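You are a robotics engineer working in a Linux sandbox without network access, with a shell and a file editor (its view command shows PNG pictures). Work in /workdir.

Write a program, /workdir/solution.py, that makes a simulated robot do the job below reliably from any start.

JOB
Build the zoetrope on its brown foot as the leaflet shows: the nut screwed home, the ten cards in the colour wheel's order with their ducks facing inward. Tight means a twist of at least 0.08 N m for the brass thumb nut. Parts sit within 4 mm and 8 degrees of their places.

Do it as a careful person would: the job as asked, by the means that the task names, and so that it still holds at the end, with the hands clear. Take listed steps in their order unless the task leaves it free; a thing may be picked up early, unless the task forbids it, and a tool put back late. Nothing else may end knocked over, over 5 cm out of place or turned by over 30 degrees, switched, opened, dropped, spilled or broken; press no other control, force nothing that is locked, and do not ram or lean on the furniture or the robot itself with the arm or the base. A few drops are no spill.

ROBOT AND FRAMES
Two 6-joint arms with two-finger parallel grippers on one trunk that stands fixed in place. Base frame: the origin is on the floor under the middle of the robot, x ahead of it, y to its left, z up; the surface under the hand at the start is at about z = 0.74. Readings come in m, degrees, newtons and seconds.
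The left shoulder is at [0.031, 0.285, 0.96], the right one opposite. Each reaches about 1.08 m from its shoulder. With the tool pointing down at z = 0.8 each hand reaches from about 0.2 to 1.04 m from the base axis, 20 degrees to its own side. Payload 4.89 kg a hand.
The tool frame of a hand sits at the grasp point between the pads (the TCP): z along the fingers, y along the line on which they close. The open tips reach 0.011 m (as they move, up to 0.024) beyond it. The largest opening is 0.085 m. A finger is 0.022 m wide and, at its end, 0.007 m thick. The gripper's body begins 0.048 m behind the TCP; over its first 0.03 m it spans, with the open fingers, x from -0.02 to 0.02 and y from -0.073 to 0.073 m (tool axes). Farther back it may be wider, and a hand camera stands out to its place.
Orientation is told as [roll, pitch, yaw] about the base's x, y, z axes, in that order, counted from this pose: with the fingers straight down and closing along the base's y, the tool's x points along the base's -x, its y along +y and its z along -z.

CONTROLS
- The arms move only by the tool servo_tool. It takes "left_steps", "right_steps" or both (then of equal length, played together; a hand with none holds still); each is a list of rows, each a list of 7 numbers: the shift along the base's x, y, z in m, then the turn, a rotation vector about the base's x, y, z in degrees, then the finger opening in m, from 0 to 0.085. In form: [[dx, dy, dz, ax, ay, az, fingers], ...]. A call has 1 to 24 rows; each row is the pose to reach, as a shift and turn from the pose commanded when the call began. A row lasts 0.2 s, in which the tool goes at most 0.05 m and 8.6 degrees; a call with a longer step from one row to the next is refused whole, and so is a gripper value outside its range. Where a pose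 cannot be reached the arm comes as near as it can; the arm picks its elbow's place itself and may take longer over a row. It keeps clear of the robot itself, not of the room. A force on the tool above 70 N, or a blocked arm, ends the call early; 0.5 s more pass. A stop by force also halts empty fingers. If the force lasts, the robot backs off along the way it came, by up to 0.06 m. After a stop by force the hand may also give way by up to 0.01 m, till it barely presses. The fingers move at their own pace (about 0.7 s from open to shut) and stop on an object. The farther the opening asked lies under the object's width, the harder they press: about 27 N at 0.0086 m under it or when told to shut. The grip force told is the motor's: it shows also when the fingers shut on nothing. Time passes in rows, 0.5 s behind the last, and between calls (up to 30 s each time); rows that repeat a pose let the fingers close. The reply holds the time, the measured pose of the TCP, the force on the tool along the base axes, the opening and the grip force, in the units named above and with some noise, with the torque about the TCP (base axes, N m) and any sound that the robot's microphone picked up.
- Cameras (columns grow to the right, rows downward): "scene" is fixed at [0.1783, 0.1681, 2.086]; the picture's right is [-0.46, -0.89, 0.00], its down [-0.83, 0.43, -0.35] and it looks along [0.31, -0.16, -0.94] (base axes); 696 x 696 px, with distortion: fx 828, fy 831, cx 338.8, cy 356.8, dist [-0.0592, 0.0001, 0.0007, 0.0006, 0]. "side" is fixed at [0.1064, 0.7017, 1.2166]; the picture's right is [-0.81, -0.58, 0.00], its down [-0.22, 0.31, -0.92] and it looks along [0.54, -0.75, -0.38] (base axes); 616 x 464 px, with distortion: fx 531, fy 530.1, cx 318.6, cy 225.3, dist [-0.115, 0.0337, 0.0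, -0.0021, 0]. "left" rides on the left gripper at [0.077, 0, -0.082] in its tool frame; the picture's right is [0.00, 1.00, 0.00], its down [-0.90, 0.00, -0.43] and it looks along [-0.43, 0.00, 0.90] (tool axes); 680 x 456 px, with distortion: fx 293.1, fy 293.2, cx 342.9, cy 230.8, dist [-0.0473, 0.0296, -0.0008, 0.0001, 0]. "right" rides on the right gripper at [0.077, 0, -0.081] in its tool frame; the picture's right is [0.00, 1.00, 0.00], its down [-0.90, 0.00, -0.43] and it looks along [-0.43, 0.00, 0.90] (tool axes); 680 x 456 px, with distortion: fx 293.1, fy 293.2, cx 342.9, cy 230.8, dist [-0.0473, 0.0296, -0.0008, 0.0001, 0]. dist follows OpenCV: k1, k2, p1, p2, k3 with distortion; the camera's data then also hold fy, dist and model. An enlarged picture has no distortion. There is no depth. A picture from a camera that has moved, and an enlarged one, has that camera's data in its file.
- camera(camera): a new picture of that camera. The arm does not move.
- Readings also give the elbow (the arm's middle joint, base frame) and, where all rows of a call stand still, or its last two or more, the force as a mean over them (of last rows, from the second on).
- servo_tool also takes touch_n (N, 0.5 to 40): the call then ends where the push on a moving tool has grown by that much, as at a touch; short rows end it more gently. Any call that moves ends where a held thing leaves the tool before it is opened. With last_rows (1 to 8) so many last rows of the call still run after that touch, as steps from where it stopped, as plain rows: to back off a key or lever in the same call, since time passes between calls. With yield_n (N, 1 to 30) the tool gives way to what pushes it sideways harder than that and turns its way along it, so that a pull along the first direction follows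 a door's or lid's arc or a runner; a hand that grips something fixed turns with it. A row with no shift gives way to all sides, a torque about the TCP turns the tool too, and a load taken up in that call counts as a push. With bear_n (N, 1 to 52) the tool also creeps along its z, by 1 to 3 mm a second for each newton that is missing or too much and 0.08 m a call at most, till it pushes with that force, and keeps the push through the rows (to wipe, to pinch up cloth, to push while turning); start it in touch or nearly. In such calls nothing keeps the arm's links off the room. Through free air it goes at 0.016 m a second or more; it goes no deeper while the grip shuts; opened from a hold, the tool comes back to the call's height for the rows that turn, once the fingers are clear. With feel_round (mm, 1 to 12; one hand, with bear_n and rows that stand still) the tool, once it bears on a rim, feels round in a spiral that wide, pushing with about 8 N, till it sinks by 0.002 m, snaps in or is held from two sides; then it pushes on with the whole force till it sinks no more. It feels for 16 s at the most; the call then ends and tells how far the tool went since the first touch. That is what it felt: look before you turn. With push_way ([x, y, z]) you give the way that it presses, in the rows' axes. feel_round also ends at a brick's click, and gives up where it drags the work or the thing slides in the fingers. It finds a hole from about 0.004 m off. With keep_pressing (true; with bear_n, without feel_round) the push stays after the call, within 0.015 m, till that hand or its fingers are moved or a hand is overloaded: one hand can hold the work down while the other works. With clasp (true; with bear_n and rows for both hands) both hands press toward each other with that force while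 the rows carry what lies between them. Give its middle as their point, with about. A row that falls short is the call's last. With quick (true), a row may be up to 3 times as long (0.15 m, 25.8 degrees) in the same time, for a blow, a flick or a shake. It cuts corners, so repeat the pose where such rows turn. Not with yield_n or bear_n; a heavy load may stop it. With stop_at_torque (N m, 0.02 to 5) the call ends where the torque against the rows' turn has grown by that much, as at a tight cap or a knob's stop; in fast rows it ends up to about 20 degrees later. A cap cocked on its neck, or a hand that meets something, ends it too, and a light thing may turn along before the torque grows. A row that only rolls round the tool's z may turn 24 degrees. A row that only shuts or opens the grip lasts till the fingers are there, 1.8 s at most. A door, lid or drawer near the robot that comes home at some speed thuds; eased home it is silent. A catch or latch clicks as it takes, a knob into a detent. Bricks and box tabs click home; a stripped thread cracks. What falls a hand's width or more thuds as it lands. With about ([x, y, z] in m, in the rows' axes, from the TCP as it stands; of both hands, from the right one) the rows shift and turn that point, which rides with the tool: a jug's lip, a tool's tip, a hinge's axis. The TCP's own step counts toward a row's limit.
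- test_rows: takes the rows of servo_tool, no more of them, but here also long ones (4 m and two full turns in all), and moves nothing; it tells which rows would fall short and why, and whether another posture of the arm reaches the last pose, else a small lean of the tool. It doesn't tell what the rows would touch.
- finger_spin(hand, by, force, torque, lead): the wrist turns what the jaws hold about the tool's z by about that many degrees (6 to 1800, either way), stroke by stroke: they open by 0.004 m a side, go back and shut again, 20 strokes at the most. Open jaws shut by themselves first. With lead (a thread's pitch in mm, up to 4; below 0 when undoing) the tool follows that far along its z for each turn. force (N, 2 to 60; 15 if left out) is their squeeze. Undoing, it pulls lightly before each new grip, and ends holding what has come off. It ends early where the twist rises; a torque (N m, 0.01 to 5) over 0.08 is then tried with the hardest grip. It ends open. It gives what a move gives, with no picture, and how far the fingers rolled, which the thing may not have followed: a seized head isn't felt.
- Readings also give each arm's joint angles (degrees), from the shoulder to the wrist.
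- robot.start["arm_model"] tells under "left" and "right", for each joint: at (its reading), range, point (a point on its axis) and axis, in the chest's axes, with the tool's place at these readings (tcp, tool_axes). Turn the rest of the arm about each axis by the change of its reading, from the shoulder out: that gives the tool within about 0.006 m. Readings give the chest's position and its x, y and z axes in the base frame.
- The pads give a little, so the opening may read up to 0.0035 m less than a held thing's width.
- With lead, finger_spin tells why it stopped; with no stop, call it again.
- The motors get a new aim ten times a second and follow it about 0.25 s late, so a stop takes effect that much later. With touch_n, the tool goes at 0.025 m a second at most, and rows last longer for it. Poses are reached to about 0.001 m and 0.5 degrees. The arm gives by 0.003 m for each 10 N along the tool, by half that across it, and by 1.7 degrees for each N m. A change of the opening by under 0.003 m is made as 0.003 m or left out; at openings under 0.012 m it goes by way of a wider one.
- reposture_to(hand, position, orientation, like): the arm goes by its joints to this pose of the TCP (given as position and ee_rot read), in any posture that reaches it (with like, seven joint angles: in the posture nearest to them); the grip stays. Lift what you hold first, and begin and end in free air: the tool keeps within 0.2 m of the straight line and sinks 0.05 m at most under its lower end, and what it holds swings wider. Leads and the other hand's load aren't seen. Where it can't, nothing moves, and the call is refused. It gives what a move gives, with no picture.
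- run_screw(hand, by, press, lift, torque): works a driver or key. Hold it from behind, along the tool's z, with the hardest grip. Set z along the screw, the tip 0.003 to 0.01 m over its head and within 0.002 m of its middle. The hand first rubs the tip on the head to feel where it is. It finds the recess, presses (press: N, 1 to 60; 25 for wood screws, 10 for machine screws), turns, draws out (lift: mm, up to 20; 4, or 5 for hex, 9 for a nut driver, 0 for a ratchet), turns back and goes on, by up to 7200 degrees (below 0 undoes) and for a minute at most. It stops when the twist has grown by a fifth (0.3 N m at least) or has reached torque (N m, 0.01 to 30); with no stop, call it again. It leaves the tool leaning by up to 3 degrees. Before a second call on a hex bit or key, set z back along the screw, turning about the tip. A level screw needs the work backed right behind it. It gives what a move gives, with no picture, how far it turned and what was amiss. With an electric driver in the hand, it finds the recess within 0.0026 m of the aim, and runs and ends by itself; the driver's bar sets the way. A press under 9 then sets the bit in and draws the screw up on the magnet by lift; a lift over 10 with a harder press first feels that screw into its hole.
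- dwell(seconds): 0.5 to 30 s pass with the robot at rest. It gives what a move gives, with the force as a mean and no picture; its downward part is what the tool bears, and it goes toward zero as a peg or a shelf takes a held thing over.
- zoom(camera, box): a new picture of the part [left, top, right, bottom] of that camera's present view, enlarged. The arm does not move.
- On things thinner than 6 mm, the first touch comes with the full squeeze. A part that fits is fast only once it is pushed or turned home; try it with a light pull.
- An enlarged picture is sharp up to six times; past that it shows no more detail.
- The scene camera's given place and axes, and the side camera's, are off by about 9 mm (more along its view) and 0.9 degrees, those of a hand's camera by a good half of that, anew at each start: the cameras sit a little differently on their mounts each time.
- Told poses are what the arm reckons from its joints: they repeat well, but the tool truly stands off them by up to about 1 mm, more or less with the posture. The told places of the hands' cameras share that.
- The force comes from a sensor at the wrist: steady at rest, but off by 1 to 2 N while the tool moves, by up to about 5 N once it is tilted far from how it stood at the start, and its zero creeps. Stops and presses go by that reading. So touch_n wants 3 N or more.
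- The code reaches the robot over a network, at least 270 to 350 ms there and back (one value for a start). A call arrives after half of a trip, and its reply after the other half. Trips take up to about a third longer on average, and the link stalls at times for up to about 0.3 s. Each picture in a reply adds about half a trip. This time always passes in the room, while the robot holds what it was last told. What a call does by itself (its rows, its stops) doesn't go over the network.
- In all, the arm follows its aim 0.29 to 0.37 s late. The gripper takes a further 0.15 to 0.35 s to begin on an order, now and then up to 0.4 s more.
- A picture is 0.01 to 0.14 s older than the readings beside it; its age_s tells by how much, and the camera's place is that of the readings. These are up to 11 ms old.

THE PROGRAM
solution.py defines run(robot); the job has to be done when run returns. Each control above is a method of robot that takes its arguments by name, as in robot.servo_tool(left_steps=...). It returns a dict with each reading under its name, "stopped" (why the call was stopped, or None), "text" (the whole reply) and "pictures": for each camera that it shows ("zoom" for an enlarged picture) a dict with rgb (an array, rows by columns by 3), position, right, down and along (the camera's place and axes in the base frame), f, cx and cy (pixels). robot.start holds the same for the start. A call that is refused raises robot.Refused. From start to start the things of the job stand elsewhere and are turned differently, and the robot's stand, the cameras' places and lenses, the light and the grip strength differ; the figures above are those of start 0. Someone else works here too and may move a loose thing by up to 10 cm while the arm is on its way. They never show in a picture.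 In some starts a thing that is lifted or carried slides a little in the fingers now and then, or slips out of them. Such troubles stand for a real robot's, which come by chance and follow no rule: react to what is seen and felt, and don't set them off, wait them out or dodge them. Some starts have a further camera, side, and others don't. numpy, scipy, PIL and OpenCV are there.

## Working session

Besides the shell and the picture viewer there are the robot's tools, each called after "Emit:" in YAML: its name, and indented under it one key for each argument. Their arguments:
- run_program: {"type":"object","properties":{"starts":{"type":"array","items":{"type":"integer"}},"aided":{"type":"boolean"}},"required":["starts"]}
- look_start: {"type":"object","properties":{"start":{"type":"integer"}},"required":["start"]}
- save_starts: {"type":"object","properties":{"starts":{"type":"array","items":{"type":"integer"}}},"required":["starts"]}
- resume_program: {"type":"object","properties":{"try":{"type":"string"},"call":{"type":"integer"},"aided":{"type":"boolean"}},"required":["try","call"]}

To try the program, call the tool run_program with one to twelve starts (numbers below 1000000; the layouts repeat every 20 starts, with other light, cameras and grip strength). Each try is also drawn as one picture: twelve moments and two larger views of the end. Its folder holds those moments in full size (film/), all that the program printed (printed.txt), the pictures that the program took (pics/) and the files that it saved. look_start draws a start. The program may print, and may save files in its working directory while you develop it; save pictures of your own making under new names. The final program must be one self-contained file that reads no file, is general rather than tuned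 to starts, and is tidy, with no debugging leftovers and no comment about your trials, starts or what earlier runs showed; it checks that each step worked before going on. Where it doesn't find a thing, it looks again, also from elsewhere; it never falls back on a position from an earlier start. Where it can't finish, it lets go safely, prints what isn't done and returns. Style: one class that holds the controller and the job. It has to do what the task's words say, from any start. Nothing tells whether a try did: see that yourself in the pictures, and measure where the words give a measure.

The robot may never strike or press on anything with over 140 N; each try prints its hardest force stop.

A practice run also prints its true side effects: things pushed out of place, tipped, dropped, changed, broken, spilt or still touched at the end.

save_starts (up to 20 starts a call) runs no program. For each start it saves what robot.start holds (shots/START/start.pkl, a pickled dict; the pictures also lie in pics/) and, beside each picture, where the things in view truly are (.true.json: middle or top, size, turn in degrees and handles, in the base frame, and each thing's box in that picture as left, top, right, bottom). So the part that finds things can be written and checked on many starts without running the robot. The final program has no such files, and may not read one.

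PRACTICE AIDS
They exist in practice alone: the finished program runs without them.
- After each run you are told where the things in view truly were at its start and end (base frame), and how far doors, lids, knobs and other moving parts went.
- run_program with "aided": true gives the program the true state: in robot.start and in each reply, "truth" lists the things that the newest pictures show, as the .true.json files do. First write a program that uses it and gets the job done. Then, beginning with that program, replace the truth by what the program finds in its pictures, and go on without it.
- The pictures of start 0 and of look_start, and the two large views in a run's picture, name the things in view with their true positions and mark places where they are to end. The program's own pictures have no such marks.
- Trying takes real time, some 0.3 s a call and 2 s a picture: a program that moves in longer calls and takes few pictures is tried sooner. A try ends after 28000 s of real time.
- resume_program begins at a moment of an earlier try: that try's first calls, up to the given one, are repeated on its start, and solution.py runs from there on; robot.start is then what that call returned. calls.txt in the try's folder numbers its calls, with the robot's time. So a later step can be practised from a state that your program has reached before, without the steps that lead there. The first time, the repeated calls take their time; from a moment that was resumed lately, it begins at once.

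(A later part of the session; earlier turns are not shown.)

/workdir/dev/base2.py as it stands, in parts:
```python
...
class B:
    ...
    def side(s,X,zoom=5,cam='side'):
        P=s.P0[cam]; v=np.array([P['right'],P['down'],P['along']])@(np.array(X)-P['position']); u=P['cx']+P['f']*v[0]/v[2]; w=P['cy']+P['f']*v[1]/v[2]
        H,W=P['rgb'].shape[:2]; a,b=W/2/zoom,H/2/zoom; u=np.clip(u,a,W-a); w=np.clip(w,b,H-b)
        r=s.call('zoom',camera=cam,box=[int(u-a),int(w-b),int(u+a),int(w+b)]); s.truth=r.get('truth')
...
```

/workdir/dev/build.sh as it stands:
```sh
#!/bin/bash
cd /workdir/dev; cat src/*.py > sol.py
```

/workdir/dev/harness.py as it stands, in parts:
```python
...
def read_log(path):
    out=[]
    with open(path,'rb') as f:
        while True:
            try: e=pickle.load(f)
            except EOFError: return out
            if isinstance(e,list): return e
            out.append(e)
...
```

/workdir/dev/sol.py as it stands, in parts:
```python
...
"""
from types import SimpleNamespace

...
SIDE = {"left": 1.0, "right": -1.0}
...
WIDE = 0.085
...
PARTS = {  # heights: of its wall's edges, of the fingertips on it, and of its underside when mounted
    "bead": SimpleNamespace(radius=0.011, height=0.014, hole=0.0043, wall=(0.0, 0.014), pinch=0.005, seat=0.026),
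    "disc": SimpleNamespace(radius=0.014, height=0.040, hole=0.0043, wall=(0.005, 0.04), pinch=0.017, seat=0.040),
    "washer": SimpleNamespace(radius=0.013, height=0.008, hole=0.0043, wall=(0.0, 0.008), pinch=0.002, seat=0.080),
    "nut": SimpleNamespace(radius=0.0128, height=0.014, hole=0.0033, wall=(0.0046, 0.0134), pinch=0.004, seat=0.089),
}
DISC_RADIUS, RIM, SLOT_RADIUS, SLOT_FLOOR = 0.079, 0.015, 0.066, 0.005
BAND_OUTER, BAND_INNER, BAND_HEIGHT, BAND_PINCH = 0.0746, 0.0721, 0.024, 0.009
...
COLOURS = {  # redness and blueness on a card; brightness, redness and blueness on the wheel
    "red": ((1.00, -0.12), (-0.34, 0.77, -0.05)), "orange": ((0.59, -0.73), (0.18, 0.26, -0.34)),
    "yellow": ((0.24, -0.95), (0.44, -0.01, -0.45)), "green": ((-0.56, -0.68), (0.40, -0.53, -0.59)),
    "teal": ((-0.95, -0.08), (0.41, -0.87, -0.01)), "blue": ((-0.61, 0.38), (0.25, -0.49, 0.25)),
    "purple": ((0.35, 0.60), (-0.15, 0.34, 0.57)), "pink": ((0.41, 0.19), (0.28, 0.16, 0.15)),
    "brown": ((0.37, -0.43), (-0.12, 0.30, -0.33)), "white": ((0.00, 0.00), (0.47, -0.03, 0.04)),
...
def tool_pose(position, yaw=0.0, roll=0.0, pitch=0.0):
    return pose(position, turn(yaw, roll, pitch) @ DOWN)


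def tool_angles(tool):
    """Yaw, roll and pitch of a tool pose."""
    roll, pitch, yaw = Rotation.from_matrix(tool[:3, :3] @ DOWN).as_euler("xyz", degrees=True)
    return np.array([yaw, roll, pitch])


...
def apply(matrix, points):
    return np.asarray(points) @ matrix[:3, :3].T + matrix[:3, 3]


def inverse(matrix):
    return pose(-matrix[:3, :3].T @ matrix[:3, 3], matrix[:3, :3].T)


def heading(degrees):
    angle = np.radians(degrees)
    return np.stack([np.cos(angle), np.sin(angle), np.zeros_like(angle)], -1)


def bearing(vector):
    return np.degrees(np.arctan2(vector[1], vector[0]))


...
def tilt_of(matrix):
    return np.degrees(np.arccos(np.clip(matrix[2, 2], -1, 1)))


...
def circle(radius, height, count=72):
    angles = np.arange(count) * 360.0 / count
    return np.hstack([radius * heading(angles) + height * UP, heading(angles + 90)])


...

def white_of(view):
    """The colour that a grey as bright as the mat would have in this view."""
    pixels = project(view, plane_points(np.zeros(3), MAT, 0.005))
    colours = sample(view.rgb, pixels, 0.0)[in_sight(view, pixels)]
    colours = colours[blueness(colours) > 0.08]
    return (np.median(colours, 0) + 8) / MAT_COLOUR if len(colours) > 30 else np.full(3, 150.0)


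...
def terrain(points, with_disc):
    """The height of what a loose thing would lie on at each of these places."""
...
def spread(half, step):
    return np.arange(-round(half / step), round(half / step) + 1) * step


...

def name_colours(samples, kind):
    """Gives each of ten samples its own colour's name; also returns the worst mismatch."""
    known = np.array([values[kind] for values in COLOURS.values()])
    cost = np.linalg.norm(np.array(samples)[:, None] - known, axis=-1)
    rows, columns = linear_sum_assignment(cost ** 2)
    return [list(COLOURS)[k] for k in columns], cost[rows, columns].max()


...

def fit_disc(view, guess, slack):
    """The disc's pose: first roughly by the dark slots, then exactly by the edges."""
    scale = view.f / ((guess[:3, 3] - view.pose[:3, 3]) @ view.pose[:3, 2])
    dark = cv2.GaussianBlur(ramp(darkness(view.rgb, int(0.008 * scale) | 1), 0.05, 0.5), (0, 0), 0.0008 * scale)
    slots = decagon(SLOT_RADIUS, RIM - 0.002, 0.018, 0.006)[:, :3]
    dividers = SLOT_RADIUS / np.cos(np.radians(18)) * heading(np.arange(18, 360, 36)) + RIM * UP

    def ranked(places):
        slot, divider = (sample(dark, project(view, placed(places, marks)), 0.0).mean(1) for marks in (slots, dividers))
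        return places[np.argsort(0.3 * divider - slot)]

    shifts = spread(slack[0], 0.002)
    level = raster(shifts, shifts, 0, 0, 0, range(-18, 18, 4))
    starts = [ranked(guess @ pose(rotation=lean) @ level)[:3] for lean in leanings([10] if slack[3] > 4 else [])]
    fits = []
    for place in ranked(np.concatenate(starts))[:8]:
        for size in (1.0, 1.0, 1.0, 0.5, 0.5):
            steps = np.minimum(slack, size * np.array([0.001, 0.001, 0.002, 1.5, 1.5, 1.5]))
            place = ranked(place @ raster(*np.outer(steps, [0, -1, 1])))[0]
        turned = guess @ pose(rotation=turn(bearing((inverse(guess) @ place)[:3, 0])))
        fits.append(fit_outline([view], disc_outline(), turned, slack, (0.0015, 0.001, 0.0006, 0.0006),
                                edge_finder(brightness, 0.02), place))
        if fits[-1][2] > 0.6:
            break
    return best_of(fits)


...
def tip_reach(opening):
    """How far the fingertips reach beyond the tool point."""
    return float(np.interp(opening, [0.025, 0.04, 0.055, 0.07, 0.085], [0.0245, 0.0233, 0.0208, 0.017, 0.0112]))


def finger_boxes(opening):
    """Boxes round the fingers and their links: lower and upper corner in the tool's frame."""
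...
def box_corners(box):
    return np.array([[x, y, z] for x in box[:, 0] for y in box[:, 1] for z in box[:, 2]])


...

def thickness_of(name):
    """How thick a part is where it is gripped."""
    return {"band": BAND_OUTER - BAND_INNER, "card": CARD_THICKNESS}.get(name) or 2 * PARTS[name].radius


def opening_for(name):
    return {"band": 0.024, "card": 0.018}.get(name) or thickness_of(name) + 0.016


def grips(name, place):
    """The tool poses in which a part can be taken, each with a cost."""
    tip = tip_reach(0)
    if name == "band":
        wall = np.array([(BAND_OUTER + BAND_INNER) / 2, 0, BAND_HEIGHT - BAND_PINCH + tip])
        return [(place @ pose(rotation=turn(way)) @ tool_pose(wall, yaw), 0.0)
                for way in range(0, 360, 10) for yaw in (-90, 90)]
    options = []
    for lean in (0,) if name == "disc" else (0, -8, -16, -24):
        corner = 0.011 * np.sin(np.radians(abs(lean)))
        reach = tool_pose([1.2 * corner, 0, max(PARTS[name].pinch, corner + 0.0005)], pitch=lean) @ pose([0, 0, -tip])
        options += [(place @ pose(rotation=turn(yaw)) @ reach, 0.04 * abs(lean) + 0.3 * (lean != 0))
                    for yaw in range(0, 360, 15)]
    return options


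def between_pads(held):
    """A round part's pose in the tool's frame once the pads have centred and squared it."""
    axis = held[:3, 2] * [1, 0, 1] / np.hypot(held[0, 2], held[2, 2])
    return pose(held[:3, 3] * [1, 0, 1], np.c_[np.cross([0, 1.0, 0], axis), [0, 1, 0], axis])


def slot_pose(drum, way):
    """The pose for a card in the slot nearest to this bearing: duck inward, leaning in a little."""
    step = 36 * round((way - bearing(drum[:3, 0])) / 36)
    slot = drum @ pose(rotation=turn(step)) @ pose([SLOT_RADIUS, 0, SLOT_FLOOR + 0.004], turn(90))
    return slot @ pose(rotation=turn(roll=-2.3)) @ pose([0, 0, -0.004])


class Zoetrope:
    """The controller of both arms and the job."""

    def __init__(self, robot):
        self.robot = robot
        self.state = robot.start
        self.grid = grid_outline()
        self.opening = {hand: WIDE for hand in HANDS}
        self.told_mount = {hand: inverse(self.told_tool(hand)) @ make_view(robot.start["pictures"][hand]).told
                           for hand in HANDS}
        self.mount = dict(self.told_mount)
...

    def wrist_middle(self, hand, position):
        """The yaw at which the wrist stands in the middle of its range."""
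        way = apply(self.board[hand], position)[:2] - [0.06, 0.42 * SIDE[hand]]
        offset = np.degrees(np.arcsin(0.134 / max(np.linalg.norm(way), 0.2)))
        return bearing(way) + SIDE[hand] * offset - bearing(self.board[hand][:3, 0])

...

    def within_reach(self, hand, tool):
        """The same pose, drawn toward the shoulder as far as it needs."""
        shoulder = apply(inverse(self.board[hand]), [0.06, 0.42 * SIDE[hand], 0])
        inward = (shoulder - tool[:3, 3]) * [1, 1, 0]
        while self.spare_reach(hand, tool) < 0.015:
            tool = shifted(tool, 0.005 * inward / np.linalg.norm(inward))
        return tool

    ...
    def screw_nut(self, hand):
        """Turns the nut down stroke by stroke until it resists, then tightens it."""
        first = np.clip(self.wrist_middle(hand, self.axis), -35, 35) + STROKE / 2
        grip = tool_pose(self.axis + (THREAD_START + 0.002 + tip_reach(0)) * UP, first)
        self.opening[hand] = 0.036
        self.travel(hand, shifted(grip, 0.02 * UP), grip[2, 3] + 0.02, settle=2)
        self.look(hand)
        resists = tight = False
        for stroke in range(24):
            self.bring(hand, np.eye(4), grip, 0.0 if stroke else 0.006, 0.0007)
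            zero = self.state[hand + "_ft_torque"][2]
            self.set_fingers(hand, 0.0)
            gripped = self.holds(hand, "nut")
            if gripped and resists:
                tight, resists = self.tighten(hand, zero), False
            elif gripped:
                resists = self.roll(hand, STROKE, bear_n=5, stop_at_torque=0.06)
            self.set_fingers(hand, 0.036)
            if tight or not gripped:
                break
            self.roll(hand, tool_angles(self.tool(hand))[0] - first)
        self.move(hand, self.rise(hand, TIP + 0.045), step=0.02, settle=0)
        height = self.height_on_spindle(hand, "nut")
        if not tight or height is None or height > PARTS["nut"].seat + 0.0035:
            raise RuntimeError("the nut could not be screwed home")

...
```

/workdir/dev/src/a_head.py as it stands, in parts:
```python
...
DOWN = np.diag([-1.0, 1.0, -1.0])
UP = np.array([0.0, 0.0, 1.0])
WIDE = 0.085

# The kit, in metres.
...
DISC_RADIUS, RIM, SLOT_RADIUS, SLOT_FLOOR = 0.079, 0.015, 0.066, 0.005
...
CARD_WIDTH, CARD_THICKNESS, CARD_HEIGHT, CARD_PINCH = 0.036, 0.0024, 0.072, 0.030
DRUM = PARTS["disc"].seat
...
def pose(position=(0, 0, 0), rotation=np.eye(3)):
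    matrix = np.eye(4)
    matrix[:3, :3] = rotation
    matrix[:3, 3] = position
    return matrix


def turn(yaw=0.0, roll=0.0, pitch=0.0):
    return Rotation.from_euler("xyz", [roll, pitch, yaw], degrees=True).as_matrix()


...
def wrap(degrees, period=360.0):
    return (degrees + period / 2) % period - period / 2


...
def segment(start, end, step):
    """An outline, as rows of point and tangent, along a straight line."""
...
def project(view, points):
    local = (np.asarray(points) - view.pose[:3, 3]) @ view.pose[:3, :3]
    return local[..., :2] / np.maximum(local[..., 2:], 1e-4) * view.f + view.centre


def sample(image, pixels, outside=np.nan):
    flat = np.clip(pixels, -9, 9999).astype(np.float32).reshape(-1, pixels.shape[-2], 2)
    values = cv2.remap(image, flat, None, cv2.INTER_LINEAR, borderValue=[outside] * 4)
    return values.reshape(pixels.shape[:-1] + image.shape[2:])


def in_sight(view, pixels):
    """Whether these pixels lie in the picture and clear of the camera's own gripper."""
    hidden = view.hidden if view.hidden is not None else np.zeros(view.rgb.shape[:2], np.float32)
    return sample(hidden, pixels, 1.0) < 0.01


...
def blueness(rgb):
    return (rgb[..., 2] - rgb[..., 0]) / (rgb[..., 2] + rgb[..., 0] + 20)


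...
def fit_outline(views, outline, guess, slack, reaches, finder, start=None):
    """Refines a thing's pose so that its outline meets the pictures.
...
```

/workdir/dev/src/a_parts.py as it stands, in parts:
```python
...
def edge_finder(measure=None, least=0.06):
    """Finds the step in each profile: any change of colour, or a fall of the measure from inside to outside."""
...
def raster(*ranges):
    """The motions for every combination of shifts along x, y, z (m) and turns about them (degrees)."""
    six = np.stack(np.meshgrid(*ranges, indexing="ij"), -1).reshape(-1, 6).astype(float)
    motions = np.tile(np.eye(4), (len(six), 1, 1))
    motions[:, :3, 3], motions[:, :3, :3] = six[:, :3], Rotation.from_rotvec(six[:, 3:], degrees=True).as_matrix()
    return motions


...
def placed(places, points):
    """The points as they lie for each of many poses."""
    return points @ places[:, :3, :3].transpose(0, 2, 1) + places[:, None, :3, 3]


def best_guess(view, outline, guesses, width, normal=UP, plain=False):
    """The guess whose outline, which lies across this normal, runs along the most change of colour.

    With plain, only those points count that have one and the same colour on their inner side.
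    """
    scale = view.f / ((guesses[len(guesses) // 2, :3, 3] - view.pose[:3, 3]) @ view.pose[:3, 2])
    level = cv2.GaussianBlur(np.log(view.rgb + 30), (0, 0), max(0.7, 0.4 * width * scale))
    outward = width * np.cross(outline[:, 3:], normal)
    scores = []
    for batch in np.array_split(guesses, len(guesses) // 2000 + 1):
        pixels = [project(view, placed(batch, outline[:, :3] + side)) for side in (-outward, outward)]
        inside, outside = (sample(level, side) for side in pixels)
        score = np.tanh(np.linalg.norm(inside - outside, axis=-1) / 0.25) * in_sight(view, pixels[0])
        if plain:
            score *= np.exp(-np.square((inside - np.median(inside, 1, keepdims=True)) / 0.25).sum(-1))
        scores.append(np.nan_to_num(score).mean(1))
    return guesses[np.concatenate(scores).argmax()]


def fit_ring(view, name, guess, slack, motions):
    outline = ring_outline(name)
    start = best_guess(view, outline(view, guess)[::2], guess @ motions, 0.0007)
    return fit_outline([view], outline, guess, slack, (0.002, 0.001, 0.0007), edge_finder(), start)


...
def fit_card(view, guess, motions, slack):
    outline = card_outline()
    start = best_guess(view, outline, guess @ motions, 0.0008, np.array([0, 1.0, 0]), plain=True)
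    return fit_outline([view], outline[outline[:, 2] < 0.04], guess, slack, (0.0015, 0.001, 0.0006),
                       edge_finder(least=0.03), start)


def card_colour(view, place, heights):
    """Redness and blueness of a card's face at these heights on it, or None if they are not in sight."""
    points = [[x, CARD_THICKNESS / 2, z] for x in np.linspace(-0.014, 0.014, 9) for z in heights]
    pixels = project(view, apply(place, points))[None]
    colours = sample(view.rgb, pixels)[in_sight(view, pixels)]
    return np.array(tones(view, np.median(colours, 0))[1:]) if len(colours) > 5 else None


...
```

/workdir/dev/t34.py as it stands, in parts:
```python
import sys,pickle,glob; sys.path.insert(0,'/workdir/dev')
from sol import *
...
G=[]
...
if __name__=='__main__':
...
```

View /workdir/dev/m.jpg

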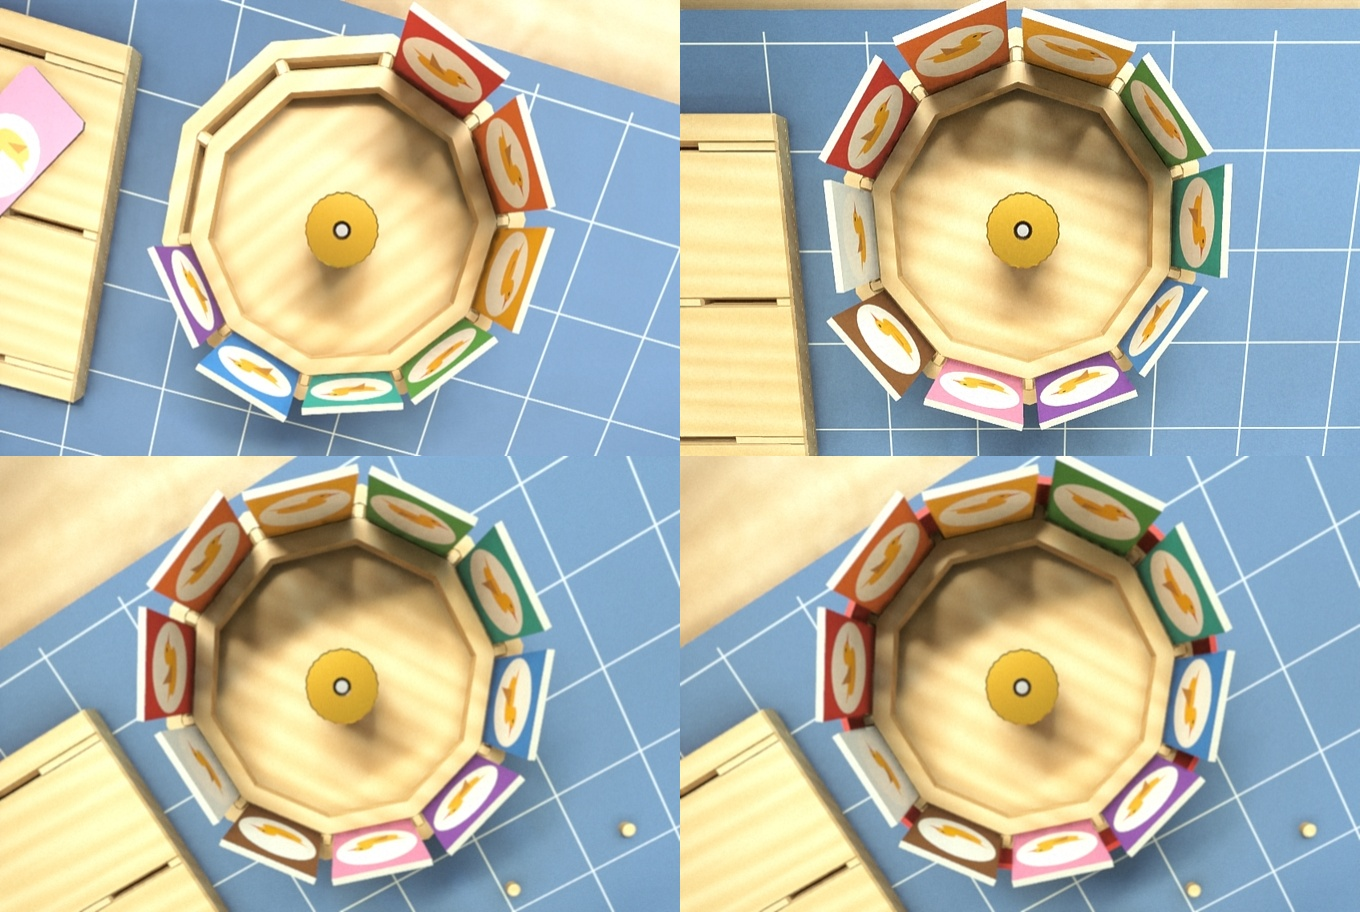

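```bash
cd /workdir/dev; python - <<'E'
import re
p='src/a_parts.py'; s=open(p).read()
old=s[s.index('def best_guess('):s.index('def fit_ring(')]
new='''def edge_scores(view, outline, guesses, width, normal=UP, plain=False):
    """For each guess, how much of its outline, which lies across this normal, runs along a change of colour.

    With plain, only those points count that have one and the same colour on their inner side.
    """
    scale = view.f / ((guesses[len(guesses) // 2, :3, 3] - view.pose[:3, 3]) @ view.pose[:3, 2])
    level = cv2.GaussianBlur(np.log(view.rgb + 30), (0, 0), max(0.7, 0.4 * width * scale))
    outward = width * np.cross(outline[:, 3:], normal)
    scores = []
    for batch in np.array_split(guesses, len(guesses) // 2000 + 1):
        pixels = [project(view, placed(batch, outline[:, :3] + side)) for side in (-outward, outward)]
        inside, outside = (sample(level, side) for side in pixels)
        score = np.tanh(np.linalg.norm(inside - outside, axis=-1) / 0.25) * in_sight(view, pixels[0])
        if plain:
            score *= np.exp(-np.square((inside - np.median(inside, 1, keepdims=True)) / 0.25).sum(-1))
        scores.append(np.nan_to_num(score).mean(1))
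    return np.concatenate(scores)


def best_guess(view, outline, guesses, *how):
    return guesses[edge_scores(view, outline, guesses, *how).argmax()]


'''
s=s.replace(old,new).replace("np.array([0, 1.0, 0]), plain=True)","FACING, True)")
s=s.replace('''def card_colour(view''','''def fit_card_edge(view, guess):
    """Corrects the plane of a card that the camera sees edge on against the mat."""
    x, y = -CARD_WIDTH / 2, CARD_THICKNESS / 2 + 0.0002
    outline = np.vstack([segment((x, y, 0.03), (x, y, 0.004), 0.001), segment((x, -y, 0.004), (x, -y, 0.03), 0.001)])
    return fit_outline([view], outline, guess, [1e-5, 0.001, 1e-5, 0.01, 0.01, 0.01], (0.002, 0.001, 0.0008),
                       edge_finder(lambda rgb: -blueness(rgb), 0.03))


def card_colour(view''')
open(p,'w').write(s)
p='src/a_head.py'; s=open(p).read()
s=s.replace('UP = np.array([0.0, 0.0, 1.0])\n','UP = np.array([0.0, 0.0, 1.0])\nFACING = np.array([0.0, 1.0, 0.0])  # where a card\'s duck looks, in the card\'s own frame\n')
open(p,'w').write(s)
E
./build.sh
cat > t35.py <<'E'
from t34 import *
import time
def standing(view,axis):
    x, y = CARD_WIDTH / 2, CARD_THICKNESS / 2
    top = segment((-x, -y, CARD_HEIGHT), (x, -y, CARD_HEIGHT), 0.002)
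    sides = np.vstack([segment((side, y, 0.02), (side, y, CARD_HEIGHT), 0.004) for side in (-x, x)])
    leans = np.arange(-5, 5.1, 0.5)
    slot = pose([SLOT_RADIUS, 0, SLOT_FLOOR + 0.004], turn(90)) @ raster(0, 0, 0, leans, 0, 0) @ pose([0, 0, -0.004])
    places = (pose(axis + DRUM * UP) @ raster(0, 0, 0, 0, 0, range(360))[:, None] @ slot).reshape(-1, 4, 4)
    a=edge_scores(view, top, places, 0.0007); b=edge_scores(view, sides, places, 0.001, FACING)
    scores = (a*b).reshape(10, 36, -1)
    yaw = np.square(scores.max(2)).sum(0).argmax()
    k=scores[:, yaw].argmax(1)
    return yaw, scores[:, yaw].max(1), leans[k], a.reshape(10,36,-1)[range(10),yaw,k], b.reshape(10,36,-1)[range(10),yaw,k]
for i,(run,v,n,axis,yaw,cards) in enumerate(G):
    t=time.time(); y,s,l,a,b=standing(n,axis)
    T=np.full(10,np.nan)
    for way,lean in cards.values(): T[int(round((way-y)/36))%10]=lean
    m=np.isnan(T)
    print(i,run[-3:],len(cards),'yaw err %.0f'%wrap(y-yaw-90,36),'present',s[~m].min(initial=1).round(2),a[~m].min(initial=1).round(2),b[~m].min(initial=1).round(2),'empty',s[m].max(initial=0).round(2),'lean err',(l-T)[~m],'%.2f'%(time.time()-t))
E
python t35.py
```

```text
0 407 0 yaw err 3 present 1.0 1.0 1.0 empty 0.34 lean err [] 0.05
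1 407 3 yaw err 0 present 0.96 0.99 0.96 empty 0.17 lean err [-2.   0.  -2.5] 0.04
2 407 3 yaw err 0 present 0.84 0.97 0.84 empty 0.11 lean err [-2.   0.   0.5] 0.04
3 407 7 yaw err 0 present 0.89 0.98 0.91 empty 0.09 lean err [ 0.   0.  -2.5 -2.  -2.   0.   0. ] 0.04
4 407 7 yaw err 0 present 0.91 0.98 0.92 empty 0.09 lean err [ 0.   0.  -2.5 -2.  -2.   0.   0. ] 0.04
5 407 7 yaw err 0 present 0.91 0.98 0.94 empty 0.08 lean err [ 0.   0.  -2.  -2.  -1.5 -0.5  0. ] 0.04
6 407 7 yaw err 0 present 0.9 0.96 0.94 empty 0.09 lean err [ 0.   0.  -2.  -2.  -1.5 -0.5  0. ] 0.04
7 407 7 yaw err 0 present 0.9 0.97 0.93 empty 0.08 lean err [ 0.   0.  -2.  -2.  -2.  -0.5  0. ] 0.04
8 407 7 yaw err 0 present 0.88 0.96 0.92 empty 0.09 lean err [ 0.  0. -2. -2. -2.  0.  0.] 0.04
9 408 0 yaw err -9 present 1.0 1.0 1.0 empty 0.38 lean err [] 0.04
10 408 1 yaw err 0 present 1.0 1.0 1.0 empty 0.16 lean err [-0.5] 0.04
11 408 1 yaw err 0 present 0.99 1.0 0.99 empty 0.16 lean err [-2.] 0.04
12 408 3 yaw err 0 present 0.89 0.99 0.89 empty 0.11 lean err [-2.5 -1.  -0.5] 0.04
13 408 8 yaw err 0 present 0.85 0.9 0.89 empty 0.14 lean err [-2.5 -0.5  0.   0.  -2.  -1.5  0.  -0.5] 0.04
14 408 8 yaw err 0 present 0.9 0.95 0.9 empty 0.11 lean err [ 0.   0.   0.  -1.5 -2.  -2.  -0.5 -0.5] 0.04
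15 408 8 yaw err 0 present 0.86 0.95 0.87 empty 0.11 lean err [-0.5  0.   0.   0.  -1.5 -1.5 -0.5 -0.5] 0.04
16 408 8 yaw err 0 present 0.89 0.95 0.89 empty 0.1 lean err [-0.5  0.   0.  -1.5 -1.5 -1.5 -0.5 -0.5] 0.04
17 408 8 yaw err 0 present 0.89 0.95 0.9 empty 0.1 lean err [-0.5  0.   0.  -1.5 -1.5 -2.  -0.5 -0.5] 0.04
18 409 0 yaw err 7 present 1.0 1.0 1.0 empty 0.46 lean err [] 0.04
19 409 1 yaw err 0 present 0.99 0.99 1.0 empty 0.19 lean err [0.] 0.04
20 409 1 yaw err 0 present 0.99 1.0 0.99 empty 0.2 lean err [-1.5] 0.04
21 416 0 yaw err 15 present 1.0 1.0 1.0 empty 0.44 lean err [] 0.04
22 416 3 yaw err 0 present 0.91 1.0 0.91 empty 0.1 lean err [-2.  -2.5 -0.5] 0.04
23 416 7 yaw err 0 present 0.93 0.99 0.93 empty 0.14 lean err [-0.5  0.  -1.5 -1.5 -0.5 -3.  -1. ] 0.04
24 416 7 yaw err 0 present 0.93 0.98 0.95 empty 0.1 lean err [-1.   0.   0.5 -1.5 -1.5  0.  -1. ] 0.04
25 416 10 yaw err 0 present 0.84 0.96 0.85 empty 0.0 lean err [-0.5  0.  -1.5  0.   0.  -2.5 -2.5  0.  -3.  -0.5] 0.04
26 416 10 yaw err 0 present 0.84 0.98 0.84 empty 0.0 lean err [ 0.   0.  -1.5  0.5  0.  -3.  -2.5  0.  -2.5 -0.5] 0.04
27 416 10 yaw err 0 present 0.84 0.96 0.85 empty 0.0 lean err [-0.5  0.  -1.5  0.5  0.  -2.  -2.5 -0.5 -1.  -0.5] 0.04
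28 416 10 yaw err 0 present 0.93 0.98 0.93 empty 0.0 lean err [-0.5  0.5 -2.  -1.  -2.5  0.  -2.5 -0.5 -0.5 -0.5] 0.04
29 418 0 yaw err -10 present 1.0 1.0 1.0 empty 0.42 lean err [] 0.04
30 418 1 yaw err 0 present 0.99 1.0 0.99 empty 0.2 lean err [-2.] 0.04
31 418 1 yaw err 0 present 0.93 0.98 0.95 empty 0.13 lean err [-0.5] 0.04
32 418 3 yaw err 1 present 0.9 0.97 0.91 empty 0.13 lean err [-2.  -0.5  0. ] 0.04
33 418 10 yaw err 1 present 0.43 0.94 0.46 empty 0.0 lean err [-0.5 -2.5 -2.   0.5  0.5 -1.5  0.  -0.5 -0.5 -1. ] 0.04
34 418 10 yaw err 1 present 0.5 0.9 0.51 empty 0.0 lean err [-0.5 -2.5 -2.   0.5  0.5  0.   0.   0.  -2.5 -0.5] 0.04
35 418 10 yaw err 0 present 0.89 0.94 0.89 empty 0.0 lean err [-2.5 -3.   0.  -1.5  0.5 -2.  -2.5 -0.5 -0.5 -1. ] 0.04
```

```bash
cd /workdir/dev; python - <<'E'
s=open('t35.py').read()
s=s.replace("top = segment((-x, -y, CARD_HEIGHT), (x, -y, CARD_HEIGHT), 0.002)","top = np.vstack([segment((-x, side, CARD_HEIGHT), (x, side, CARD_HEIGHT), 0.003) for side in (-y, y)])")
s=s.replace("raster(0, 0, 0, leans, 0, 0)","raster(spread(0.001,0.001), 0, 0, leans, 0, 0)").replace("leans[k]","leans[k%len(leans)]")
open('t35.py','w').write(s)
E
python t35.py
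```

```text
0 407 0 yaw err 4 present 1.0 1.0 1.0 empty 0.31 lean err [] 0.10
1 407 3 yaw err 0 present 0.95 0.99 0.96 empty 0.16 lean err [-0.5  0.  -0.5] 0.10
2 407 3 yaw err 1 present 0.88 0.99 0.88 empty 0.1 lean err [0. 0. 0.] 0.10
3 407 7 yaw err -1 present 0.92 0.93 0.93 empty 0.1 lean err [-0.5 -0.5 -0.5 -0.5  0.   0.  -0.5] 0.10
4 407 7 yaw err -1 present 0.92 0.93 0.94 empty 0.1 lean err [ 0.   0.  -0.5  0.   0.   0.  -0.5] 0.10
5 407 7 yaw err -1 present 0.94 0.94 0.96 empty 0.1 lean err [ 0.   0.   0.   0.   0.  -0.5 -0.5] 0.10
6 407 7 yaw err -1 present 0.93 0.93 0.96 empty 0.11 lean err [ 0.   0.   0.   0.   0.  -0.5 -0.5] 0.10
7 407 7 yaw err -1 present 0.93 0.93 0.96 empty 0.1 lean err [ 0.   0.   0.   0.   0.  -0.5 -0.5] 0.10
8 407 7 yaw err -1 present 0.92 0.92 0.95 empty 0.1 lean err [ 0.   0.   0.   0.   0.  -0.5 -0.5] 0.10
9 408 0 yaw err -9 present 1.0 1.0 1.0 empty 0.36 lean err [] 0.10
10 408 1 yaw err -1 present 1.0 1.0 1.0 empty 0.15 lean err [0.] 0.10
11 408 1 yaw err 1 present 0.98 0.99 0.99 empty 0.16 lean err [0.] 0.10
12 408 3 yaw err -1 present 0.89 0.99 0.89 empty 0.1 lean err [-0.5 -1.  -0.5] 0.10
13 408 8 yaw err 1 present 0.83 0.84 0.92 empty 0.15 lean err [-0.5 -0.5  0.   0.   0.  -2.5  0.  -0.5] 0.11
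14 408 8 yaw err 0 present 0.87 0.87 0.95 empty 0.14 lean err [ 0.   0.   0.   0.5  0.   0.  -0.5 -0.5] 0.10
15 408 8 yaw err 0 present 0.91 0.91 0.95 empty 0.14 lean err [-0.5 -0.5  0.   0.5  0.   0.5 -0.5 -0.5] 0.10
16 408 8 yaw err 0 present 0.89 0.89 0.95 empty 0.15 lean err [ 0.   0.   0.   0.5  0.   0.  -0.5 -0.5] 0.10
17 408 8 yaw err 0 present 0.83 0.86 0.95 empty 0.13 lean err [-0.5  0.   0.   0.5 -2.5  0.5 -0.5 -0.5] 0.10
18 409 0 yaw err 7 present 1.0 1.0 1.0 empty 0.39 lean err [] 0.10
19 409 1 yaw err 0 present 0.99 1.0 0.99 empty 0.26 lean err [0.] 0.10
20 409 1 yaw err 0 present 0.99 1.0 0.99 empty 0.17 lean err [0.] 0.09
21 416 0 yaw err 16 present 1.0 1.0 1.0 empty 0.34 lean err [] 0.10
22 416 3 yaw err 0 present 0.95 1.0 0.95 empty 0.11 lean err [ 0.  -0.5 -0.5] 0.10
23 416 7 yaw err 0 present 0.93 0.98 0.93 empty 0.12 lean err [-0.5  0.   0.   0.5 -0.5 -1.  -0.5] 0.10
24 416 7 yaw err 0 present 0.95 0.96 0.95 empty 0.1 lean err [-1.   0.   0.   0.5  0.5 -0.5 -1. ] 0.10
25 416 10 yaw err 0 present 0.75 0.9 0.83 empty 0.0 lean err [-0.5  0.   0.5  0.   0.  -0.5 -0.5 -0.5 -1.  -0.5] 0.10
26 416 10 yaw err 0 present 0.74 0.87 0.84 empty 0.0 lean err [-0.5  0.   0.5  0.5  0.  -0.5 -1.  -0.5 -1.  -0.5] 0.10
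27 416 10 yaw err 0 present 0.79 0.87 0.88 empty 0.0 lean err [-0.5  0.   0.5  0.5  0.   0.  -1.  -0.5 -0.5 -0.5] 0.10
28 416 10 yaw err 0 present 0.85 0.87 0.93 empty 0.0 lean err [-0.5  0.5  0.   0.5 -2.5  0.  -1.  -0.5 -0.5 -0.5] 0.10
29 418 0 yaw err -12 present 1.0 1.0 1.0 empty 0.44 lean err [] 0.10
30 418 1 yaw err -1 present 0.99 0.99 1.0 empty 0.27 lean err [0.] 0.10
31 418 1 yaw err 1 present 0.96 0.98 0.98 empty 0.15 lean err [-0.5] 0.09
32 418 3 yaw err 1 present 0.91 0.99 0.91 empty 0.16 lean err [ 0.  -0.5 -0.5] 0.10
33 418 10 yaw err 0 present 0.72 0.93 0.77 empty 0.0 lean err [-0.5 -0.5  0.   0.5  0.5  0.   0.   0.  -0.5 -1. ] 0.09
34 418 10 yaw err 0 present 0.73 0.93 0.77 empty 0.0 lean err [-0.5 -0.5  0.   0.5  0.5  0.   0.   0.  -0.5 -1. ] 0.10
35 418 10 yaw err 1 present 0.9 0.93 0.91 empty 0.0 lean err [-0.5 -0.5  0.   0.   0.5  0.   0.  -1.  -0.5 -1. ] 0.09
```

```bash
cd /workdir/dev; python - <<'E'
from harness import *
L=read_log('../runs/015_start401/log.pkl'); m=L[0][2]['arm_model']
import pprint; pprint.pprint(m,width=200)
print([t for t in L[0][2]['truth'] if 'card' in t['name']][0])
for run in ('015_start407','015_start408'):
    L=read_log('../runs/%s/log.pkl'%run)
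    for e in L[::-1]:
        T=[t for t in e[2].get('truth') or [] if 'card' in t['name'] and t['centre'][2]<.795]
        if T: print(T); break
E
cat t29.py t30.py data.py
```

```text
{'left': {'at': [3.71, 9.3, 0.0, 98.26, 107.55, 90.0, 3.75],
          'axis': [[0.0, 0.0, -1.0], [0.0648, 0.9979, 0.0], [0.0, 0.0, 0.0], [0.0648, 0.9979, 0.0], [-0.0648, -0.9979, 0.0], [0.9979, -0.0648, -0.0002], [0.0002, 0.0, 1.0]],
          'point': [[0.06, 0.42, 0.0], [0.0511, 0.2823, 0.0], [0.0511, 0.2823, 0.0], [0.1281, 0.4086, 0.4194], [0.5011, 0.3844, 0.3011], [0.4928, 0.2576, 0.3011], [0.5926, 0.2512, 0.2011]],
          'range': [[-170.0, 170.0], [-95.0, 112.0], [0.0, 0.0], [2.0, 164.0], [-66.0, 273.0], [-170.0, 170.0], [-175.0, 175.0]],
          'slides': [False, False, False, False, False, False, False],
          'tcp': [0.5926, 0.2512, 0.0591],
          'tool_axes': [[-1.0, -0.0007, 0.0002], [-0.0007, 1.0, 0.0], [-0.0002, 0.0, -1.0]]},
 'right': {'at': [-1.59, 7.05, 0.0, 93.59, 100.67, 90.01, -1.62],
           'axis': [[0.0, 0.0, 1.0], [0.0278, 0.9996, 0.0], [0.0, 0.0, 0.0], [0.0278, 0.9996, 0.0], [-0.0278, -0.9996, 0.0], [-0.9996, 0.0278, -0.0004], [0.0004, -0.0002, -1.0]],
           'point': [[0.06, -0.42, 0.0], [0.0638, -0.2821, 0.0], [0.0638, -0.2821, 0.0], [0.1124, -0.4145, 0.4218], [0.4975, -0.4252, 0.3494], [0.501, -0.2982, 0.3494], [0.601, -0.301, 0.2494]],
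           'range': [[-170.0, 170.0], [-95.0, 112.0], [0.0, 0.0], [2.0, 164.0], [-66.0, 273.0], [-170.0, 170.0], [-175.0, 175.0]],
           'slides': [False, False, False, False, False, False, False],
           'tcp': [0.6011, -0.301, 0.1074],
           'tool_axes': [[-1.0, -0.0005, -0.0004], [-0.0005, 1.0, -0.0002], [0.0004, -0.0002, -1.0]]}}
{'name': 'picture card', 'centre': [0.73, -0.14, 0.796], 'size': [0.036, 0.002, 0.072], 'yaw': -90.0, 'tilt': 0, 'foot_top_z': [0.76, 0.832]}
[{'name': 'picture card', 'centre': [0.575, -0.131, 0.773], 'size': [0.036, 0.002, 0.072], 'yaw': -124.0, 'tilt': 90, 'foot_top_z': [0.772, 0.774]}]
[{'name': 'picture card', 'centre': [0.617, -0.072, 0.793], 'size': [0.036, 0.002, 0.072], 'yaw': -154.0, 'tilt': 64, 'foot_top_z': [0.771, 0.814]}]
from data import *
D=[e for f in sorted(glob.glob('../runs/014*/drops.pkl')) for e in pickle.load(open(f,'rb'))]
def un(e):
    import copy; V=[]
    for v in e[2]:
        v=copy.copy(v); v.rgb=v.rgb.astype(np.float32); v.hidden=v.hidden.astype(np.float32); V.append(v)
    return V
if __name__=='__main__':
    tile([small(v.rgb,.55) for i in (1,5,11,17,22,28) for v in un(D[i])],4)
from t29 import *
import time,sys
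ims=[]; idx=[int(a) for a in sys.argv[1:]] or range(len(D)); R={}
for i in idx:
    e=D[i]; V=un(e); t0=time.time(); P,s,sc=search_card(V,e[0],e[1]); t=e[3]
    err=np.linalg.norm(P[:3,3]-t['p'])*1000; tl=np.degrees(np.arccos(abs(P[2,2]))); tt=min(t['tilt'],180-t['tilt'])
    bad=err>3.5 or abs(tl-tt)>6; R[i]=P
    print(i,e[0],'err %.1f tilt %.0f/%d share %.2f score %.2f'%(err,tl,tt,s,sc),'BAD'*bool(bad),end=' | ' if i%2==0 else '\n')
    if bad: ims+=[small(draw(v,card_rim(),P),.4) for v in V[:2]]+[small(card_likeness(v,e[0])*255,.4) for v in V[:2]]
print(time.time()-t0); pickle.dump(R,open('R.pkl','wb'))
if ims: tile(ims[:32],4)
import pickle,glob,sys
from sol import *
from harness import Rec
np.set_printoptions(precision=4,suppress=True,linewidth=170)
def save(n,im): cv2.imwrite(n,np.clip(np.nan_to_num(im),0,255).astype(np.uint8)[...,::-1])
def tile(ims,cols,name='m.jpg'):
    h=max(i.shape[0] for i in ims); w=max(i.shape[1] for i in ims); M=np.zeros(((len(ims)+cols-1)//cols*h,cols*w,3),np.float32)
    for k,i in enumerate(ims): M[k//cols*h:k//cols*h+i.shape[0],k%cols*w:k%cols*w+i.shape[1]]=i if i.ndim==3 else i[...,None]
    save('/workdir/dev/'+name,M)
def small(im,s): return cv2.resize(np.nan_to_num(im),None,fx=s,fy=s,interpolation=cv2.INTER_AREA if s<1 else cv2.INTER_CUBIC)
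def load(d):
    L=pickle.load(open(d+'/log.pkl','rb')); out,sv=pickle.load(open(d+'/views.pkl','rb')); V=[]
    for tag,h,k,P,T,truth in out:
        v=make_view(Rec.unpack(L[k][2])['pictures']['zoom']); v.pose=P; v.tool=T; v.tag=tag; v.hand=h
        C=np.array(truth['zoetrope foot']['centre'])+[0.06,0,0]; C[2]=0.756
        v.truth={n:{**t,'p':np.array(t['centre'])-C} for n,t in truth.items() if 'centre' in t}
        w=[e[2][h+'_grip_width'] for e in L[:k] if h+'_grip_width' in e[2]][-1]
        v.hidden=np.zeros(v.rgb.shape[:2],np.float32)
        for box in finger_boxes(w):
            cv2.fillConvexPoly(v.hidden,cv2.convexHull(np.clip(project(v,apply(v.tool,box_corners(box))),-9999,9999).astype(np.int32)),1.0)
        v.white=V[-1].white if 'zoom' in tag else white_of(v)
        V.append(v)
    return V
RUNS=sorted(glob.glob('/workdir/runs/010_*'))
def draw(v,outline,P,col=(255,0,0),im=None):
    im=v.rgb.copy() if im is None else im
    for u in project(v,apply(P,outline[:,:3])):
        if np.abs(u).max()<2000: cv2.circle(im,(int(round(u[0])),int(round(u[1]))),1,col,-1)
    return im
```

```bash
cd /workdir/dev; python - <<'E'
def sub(p,old,new,count=1):
    s=open(p).read(); assert old in s,(p,old); open(p,'w').write(s.replace(old,new,count))
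def cut(p,a,b,new):
    s=open(p).read(); i=s.index(a); j=s.index(b,i); open(p,'w').write(s[:i]+new+s[j:])

# ---- vision
sub('src/a_parts.py','def name_colours(','''def colour_miss(tone, colour, palest):
    """How far redness and blueness lie from a card's colour, which the light may have paled or deepened."""
    known = np.array(COLOURS[colour][0])
    share = np.clip(tone @ known / (known @ known + 1e-6), palest, 2.5)
    return np.linalg.norm(tone - share[..., None] * known, axis=-1)


def cards_in_drum(view, axis):
    """The outward lean of each card that a view down the axis shows in the drum, by its bearing."""
    x, y, leans = CARD_WIDTH / 2, CARD_THICKNESS / 2, spread(5, 0.5)
    top = np.vstack([segment((-x, side, CARD_HEIGHT), (x, side, CARD_HEIGHT), 0.003) for side in (-y, y)])
    sides = np.vstack([segment((side, y, 0.02), (side, y, CARD_HEIGHT), 0.004) for side in (-x, x)])
    play = SLOT @ raster(spread(0.001, 0.001), 0, 0, leans, 0, 0) @ inverse(PIVOT)
    places = (pose(axis + DRUM * UP) @ raster(0, 0, 0, 0, 0, range(360))[:, None] @ play).reshape(-1, 4, 4)
    scores = (edge_scores(view, top, places, 0.0007) * edge_scores(view, sides, places, 0.001, FACING)).reshape(360, -1)
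    first = np.square(scores.max(1)).reshape(10, 36).sum(0).argmax()
    print('   drum scores', scores[first::36].max(1).round(2))  #DBG
    return {way: leans[scores[way].argmax() % len(leans)] for way in range(first, 360, 36) if scores[way].max() > 0.58}


def name_colours(''')
sub('src/a_parts.py','def white_of(view):','''PIVOT = pose([0, 0, 0.004])  # a card leans about this point of it
SLOT = pose([SLOT_RADIUS, 0, SLOT_FLOOR], turn(90)) @ PIVOT


def white_of(view):''')
sub('src/a_parts.py','def fit_disc(','''def disc_on_axis(view, axis):
    """The level pose on the axis at which the disc's outline fits into the mat's blue."""
    places = pose(axis + DRUM * UP) @ raster(0, 0, np.arange(0, 0.05, 0.002), 0, 0, 0)
    rings = (project(view, placed(places, circle(radius, RIM)[:, :3])) for radius in (0.074, 0.080))
    inner, outer = (blueness(sample(view.rgb, ring, 0.0)).mean(1) for ring in rings)
    return places[(outer - inner).argmax()]


def fit_disc(''')

# ---- robot
p='src/b_robot.py'
cut(p,'def thickness_of','def grips(','''def thickness_of(name):
    """How thick a part is where it is gripped; a card may also be taken by its width or its length."""
    flat = {"band": BAND_OUTER - BAND_INNER, "card": CARD_THICKNESS, "width": CARD_WIDTH, "length": CARD_HEIGHT}
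    return flat.get(name) or 2 * PARTS[name].radius


def opening_for(name):
    return {"band": 0.024, "card": 0.018, "width": 0.048, "length": WIDE}.get(name) or thickness_of(name) + 0.016


def squeeze_for(name):
    """The opening to ask for in a grip; edge to edge, a card is squeezed only lightly."""
    return thickness_of(name) - 0.0026 if name in ("width", "length") else 0.0


''')
sub(p,'def between_pads(','''def edge_grips(name, middle, angles, shares):
    """The tool poses that take a card by its width or length, as deep as what lies under it allows, each with a cost.

    At an angle of 90 degrees the tool stands square on the card; shares tell where along the edges it grips.
    """
    frame = middle if name == "width" else middle @ pose(rotation=turn(pitch=90))
    half, tip = (CARD_WIDTH + CARD_HEIGHT - thickness_of(name)) / 2, tip_reach(thickness_of(name))
    edge = apply(frame, spread(half, 0.001)[:, None] * UP)
    tips = np.vstack([box_corners(box) for box in finger_boxes(thickness_of(name))[:2]])
    options = []
    for angle, share, yaw in product(angles, shares, (90, -90)):
        tool = frame @ pose(share * half * UP, turn(roll=angle)) @ tool_pose([0, 0, tip - 0.009], yaw)
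        if tilt_of(tool) < 140:
            continue
        corners = apply(tool, tips)
        tool = tool @ pose(UP * min(0, (corners[:, 2] - terrain(corners, True) + 0.0008).min() / -tool[2, 2]))
        local = apply(inverse(tool), edge)
        covered = ((np.abs(local[:, 0]) < 0.011) & (local[:, 2] < tip - 0.0005)).sum()
        if covered > 5:
            options.append((tool, 0.02 * (180 - tilt_of(tool)) + 8 / min(covered, 20)))
    return options


def between_pads(''')
cut(p,'    slot = drum @ pose(rotation=turn(step))','\n\nclass Zoetrope','''    return drum @ pose(rotation=turn(step)) @ SLOT @ pose(rotation=turn(roll=-2.3)) @ inverse(PIVOT)
''')
cut(p,'    def wrist_middle(','    def within_reach(','''    def posture(self, hand, tool):
        """How much farther from its shoulder the arm could put this tool pose, and how its wrist is twisted there."""
        told = self.board[hand] @ tool
        wrist = told[:3, 3] - 0.242 * told[:3, 2] - [0.06, 0.42 * SIDE[hand], 0.96]
        offset = np.degrees(np.arcsin(0.134 / max(np.hypot(*wrist[:2]), 0.2)))
        across = heading(bearing(wrist) + SIDE[hand] * offset + 90)
        link = np.cross(told[:3, 2], across)
        link /= np.linalg.norm(link)
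        yaw = tool_angles(tool)[0]
        return (0.817 - np.linalg.norm(wrist + 0.134 * SIDE[hand] * across - 0.1 * link),
                yaw - wrap(yaw - bearing(-link @ told[:3, :3])))

    def spare_reach(self, hand, tool):
        return self.posture(hand, tool)[0]

    def twist(self, hand, tool):
        return abs(self.posture(hand, tool)[1])

''')
sub('src/a_head.py','from types import','from itertools import product\nfrom types import')
sub('src/c_job.py','np.clip(self.wrist_middle(hand, self.axis), -35, 35)','np.clip(-self.posture(hand, tool_pose(self.axis))[1], -35, 35)')
E
./build.sh; python - <<'E'
import sys; sys.path.insert(0,'/workdir/dev')
import sol, sol015, numpy as np
from types import SimpleNamespace
rng=np.random.default_rng(0)
class A(sol.Zoetrope):
    def __init__(s): s.board={h:sol.pose([.7,.03,.756],sol.turn(2)) for h in sol.HANDS}
class B(sol015.Zoetrope):
    def __init__(s): s.board=A().board
for _ in range(8):
    h=rng.choice(sol.HANDS); t=sol.tool_pose(rng.uniform(-.2,.2,3),rng.uniform(-170,170))
    print(h,np.round(A().posture(h,t),3),round(B().spare_reach(h,t),3),round(sol.tool_angles(t)[0]-B().wrist_middle(h,t[:3,3]),2))
E
```

```text
right [ 0.294 95.719] 0.294 95.72
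right [-0.029 -6.83 ] -0.029 -6.83
right [ 9.10000e-02 -1.65404e+02] 0.091 -165.4
right [0.1   1.967] 0.1 1.97
left [7.4000e-02 9.4167e+01] 0.074 94.17
left [1.52000e-01 1.87231e+02] 0.152 187.23
right [ 4.1000e-02 -6.2739e+01] 0.041 -62.74
right [  0.203 -99.238] 0.203 -99.24
```

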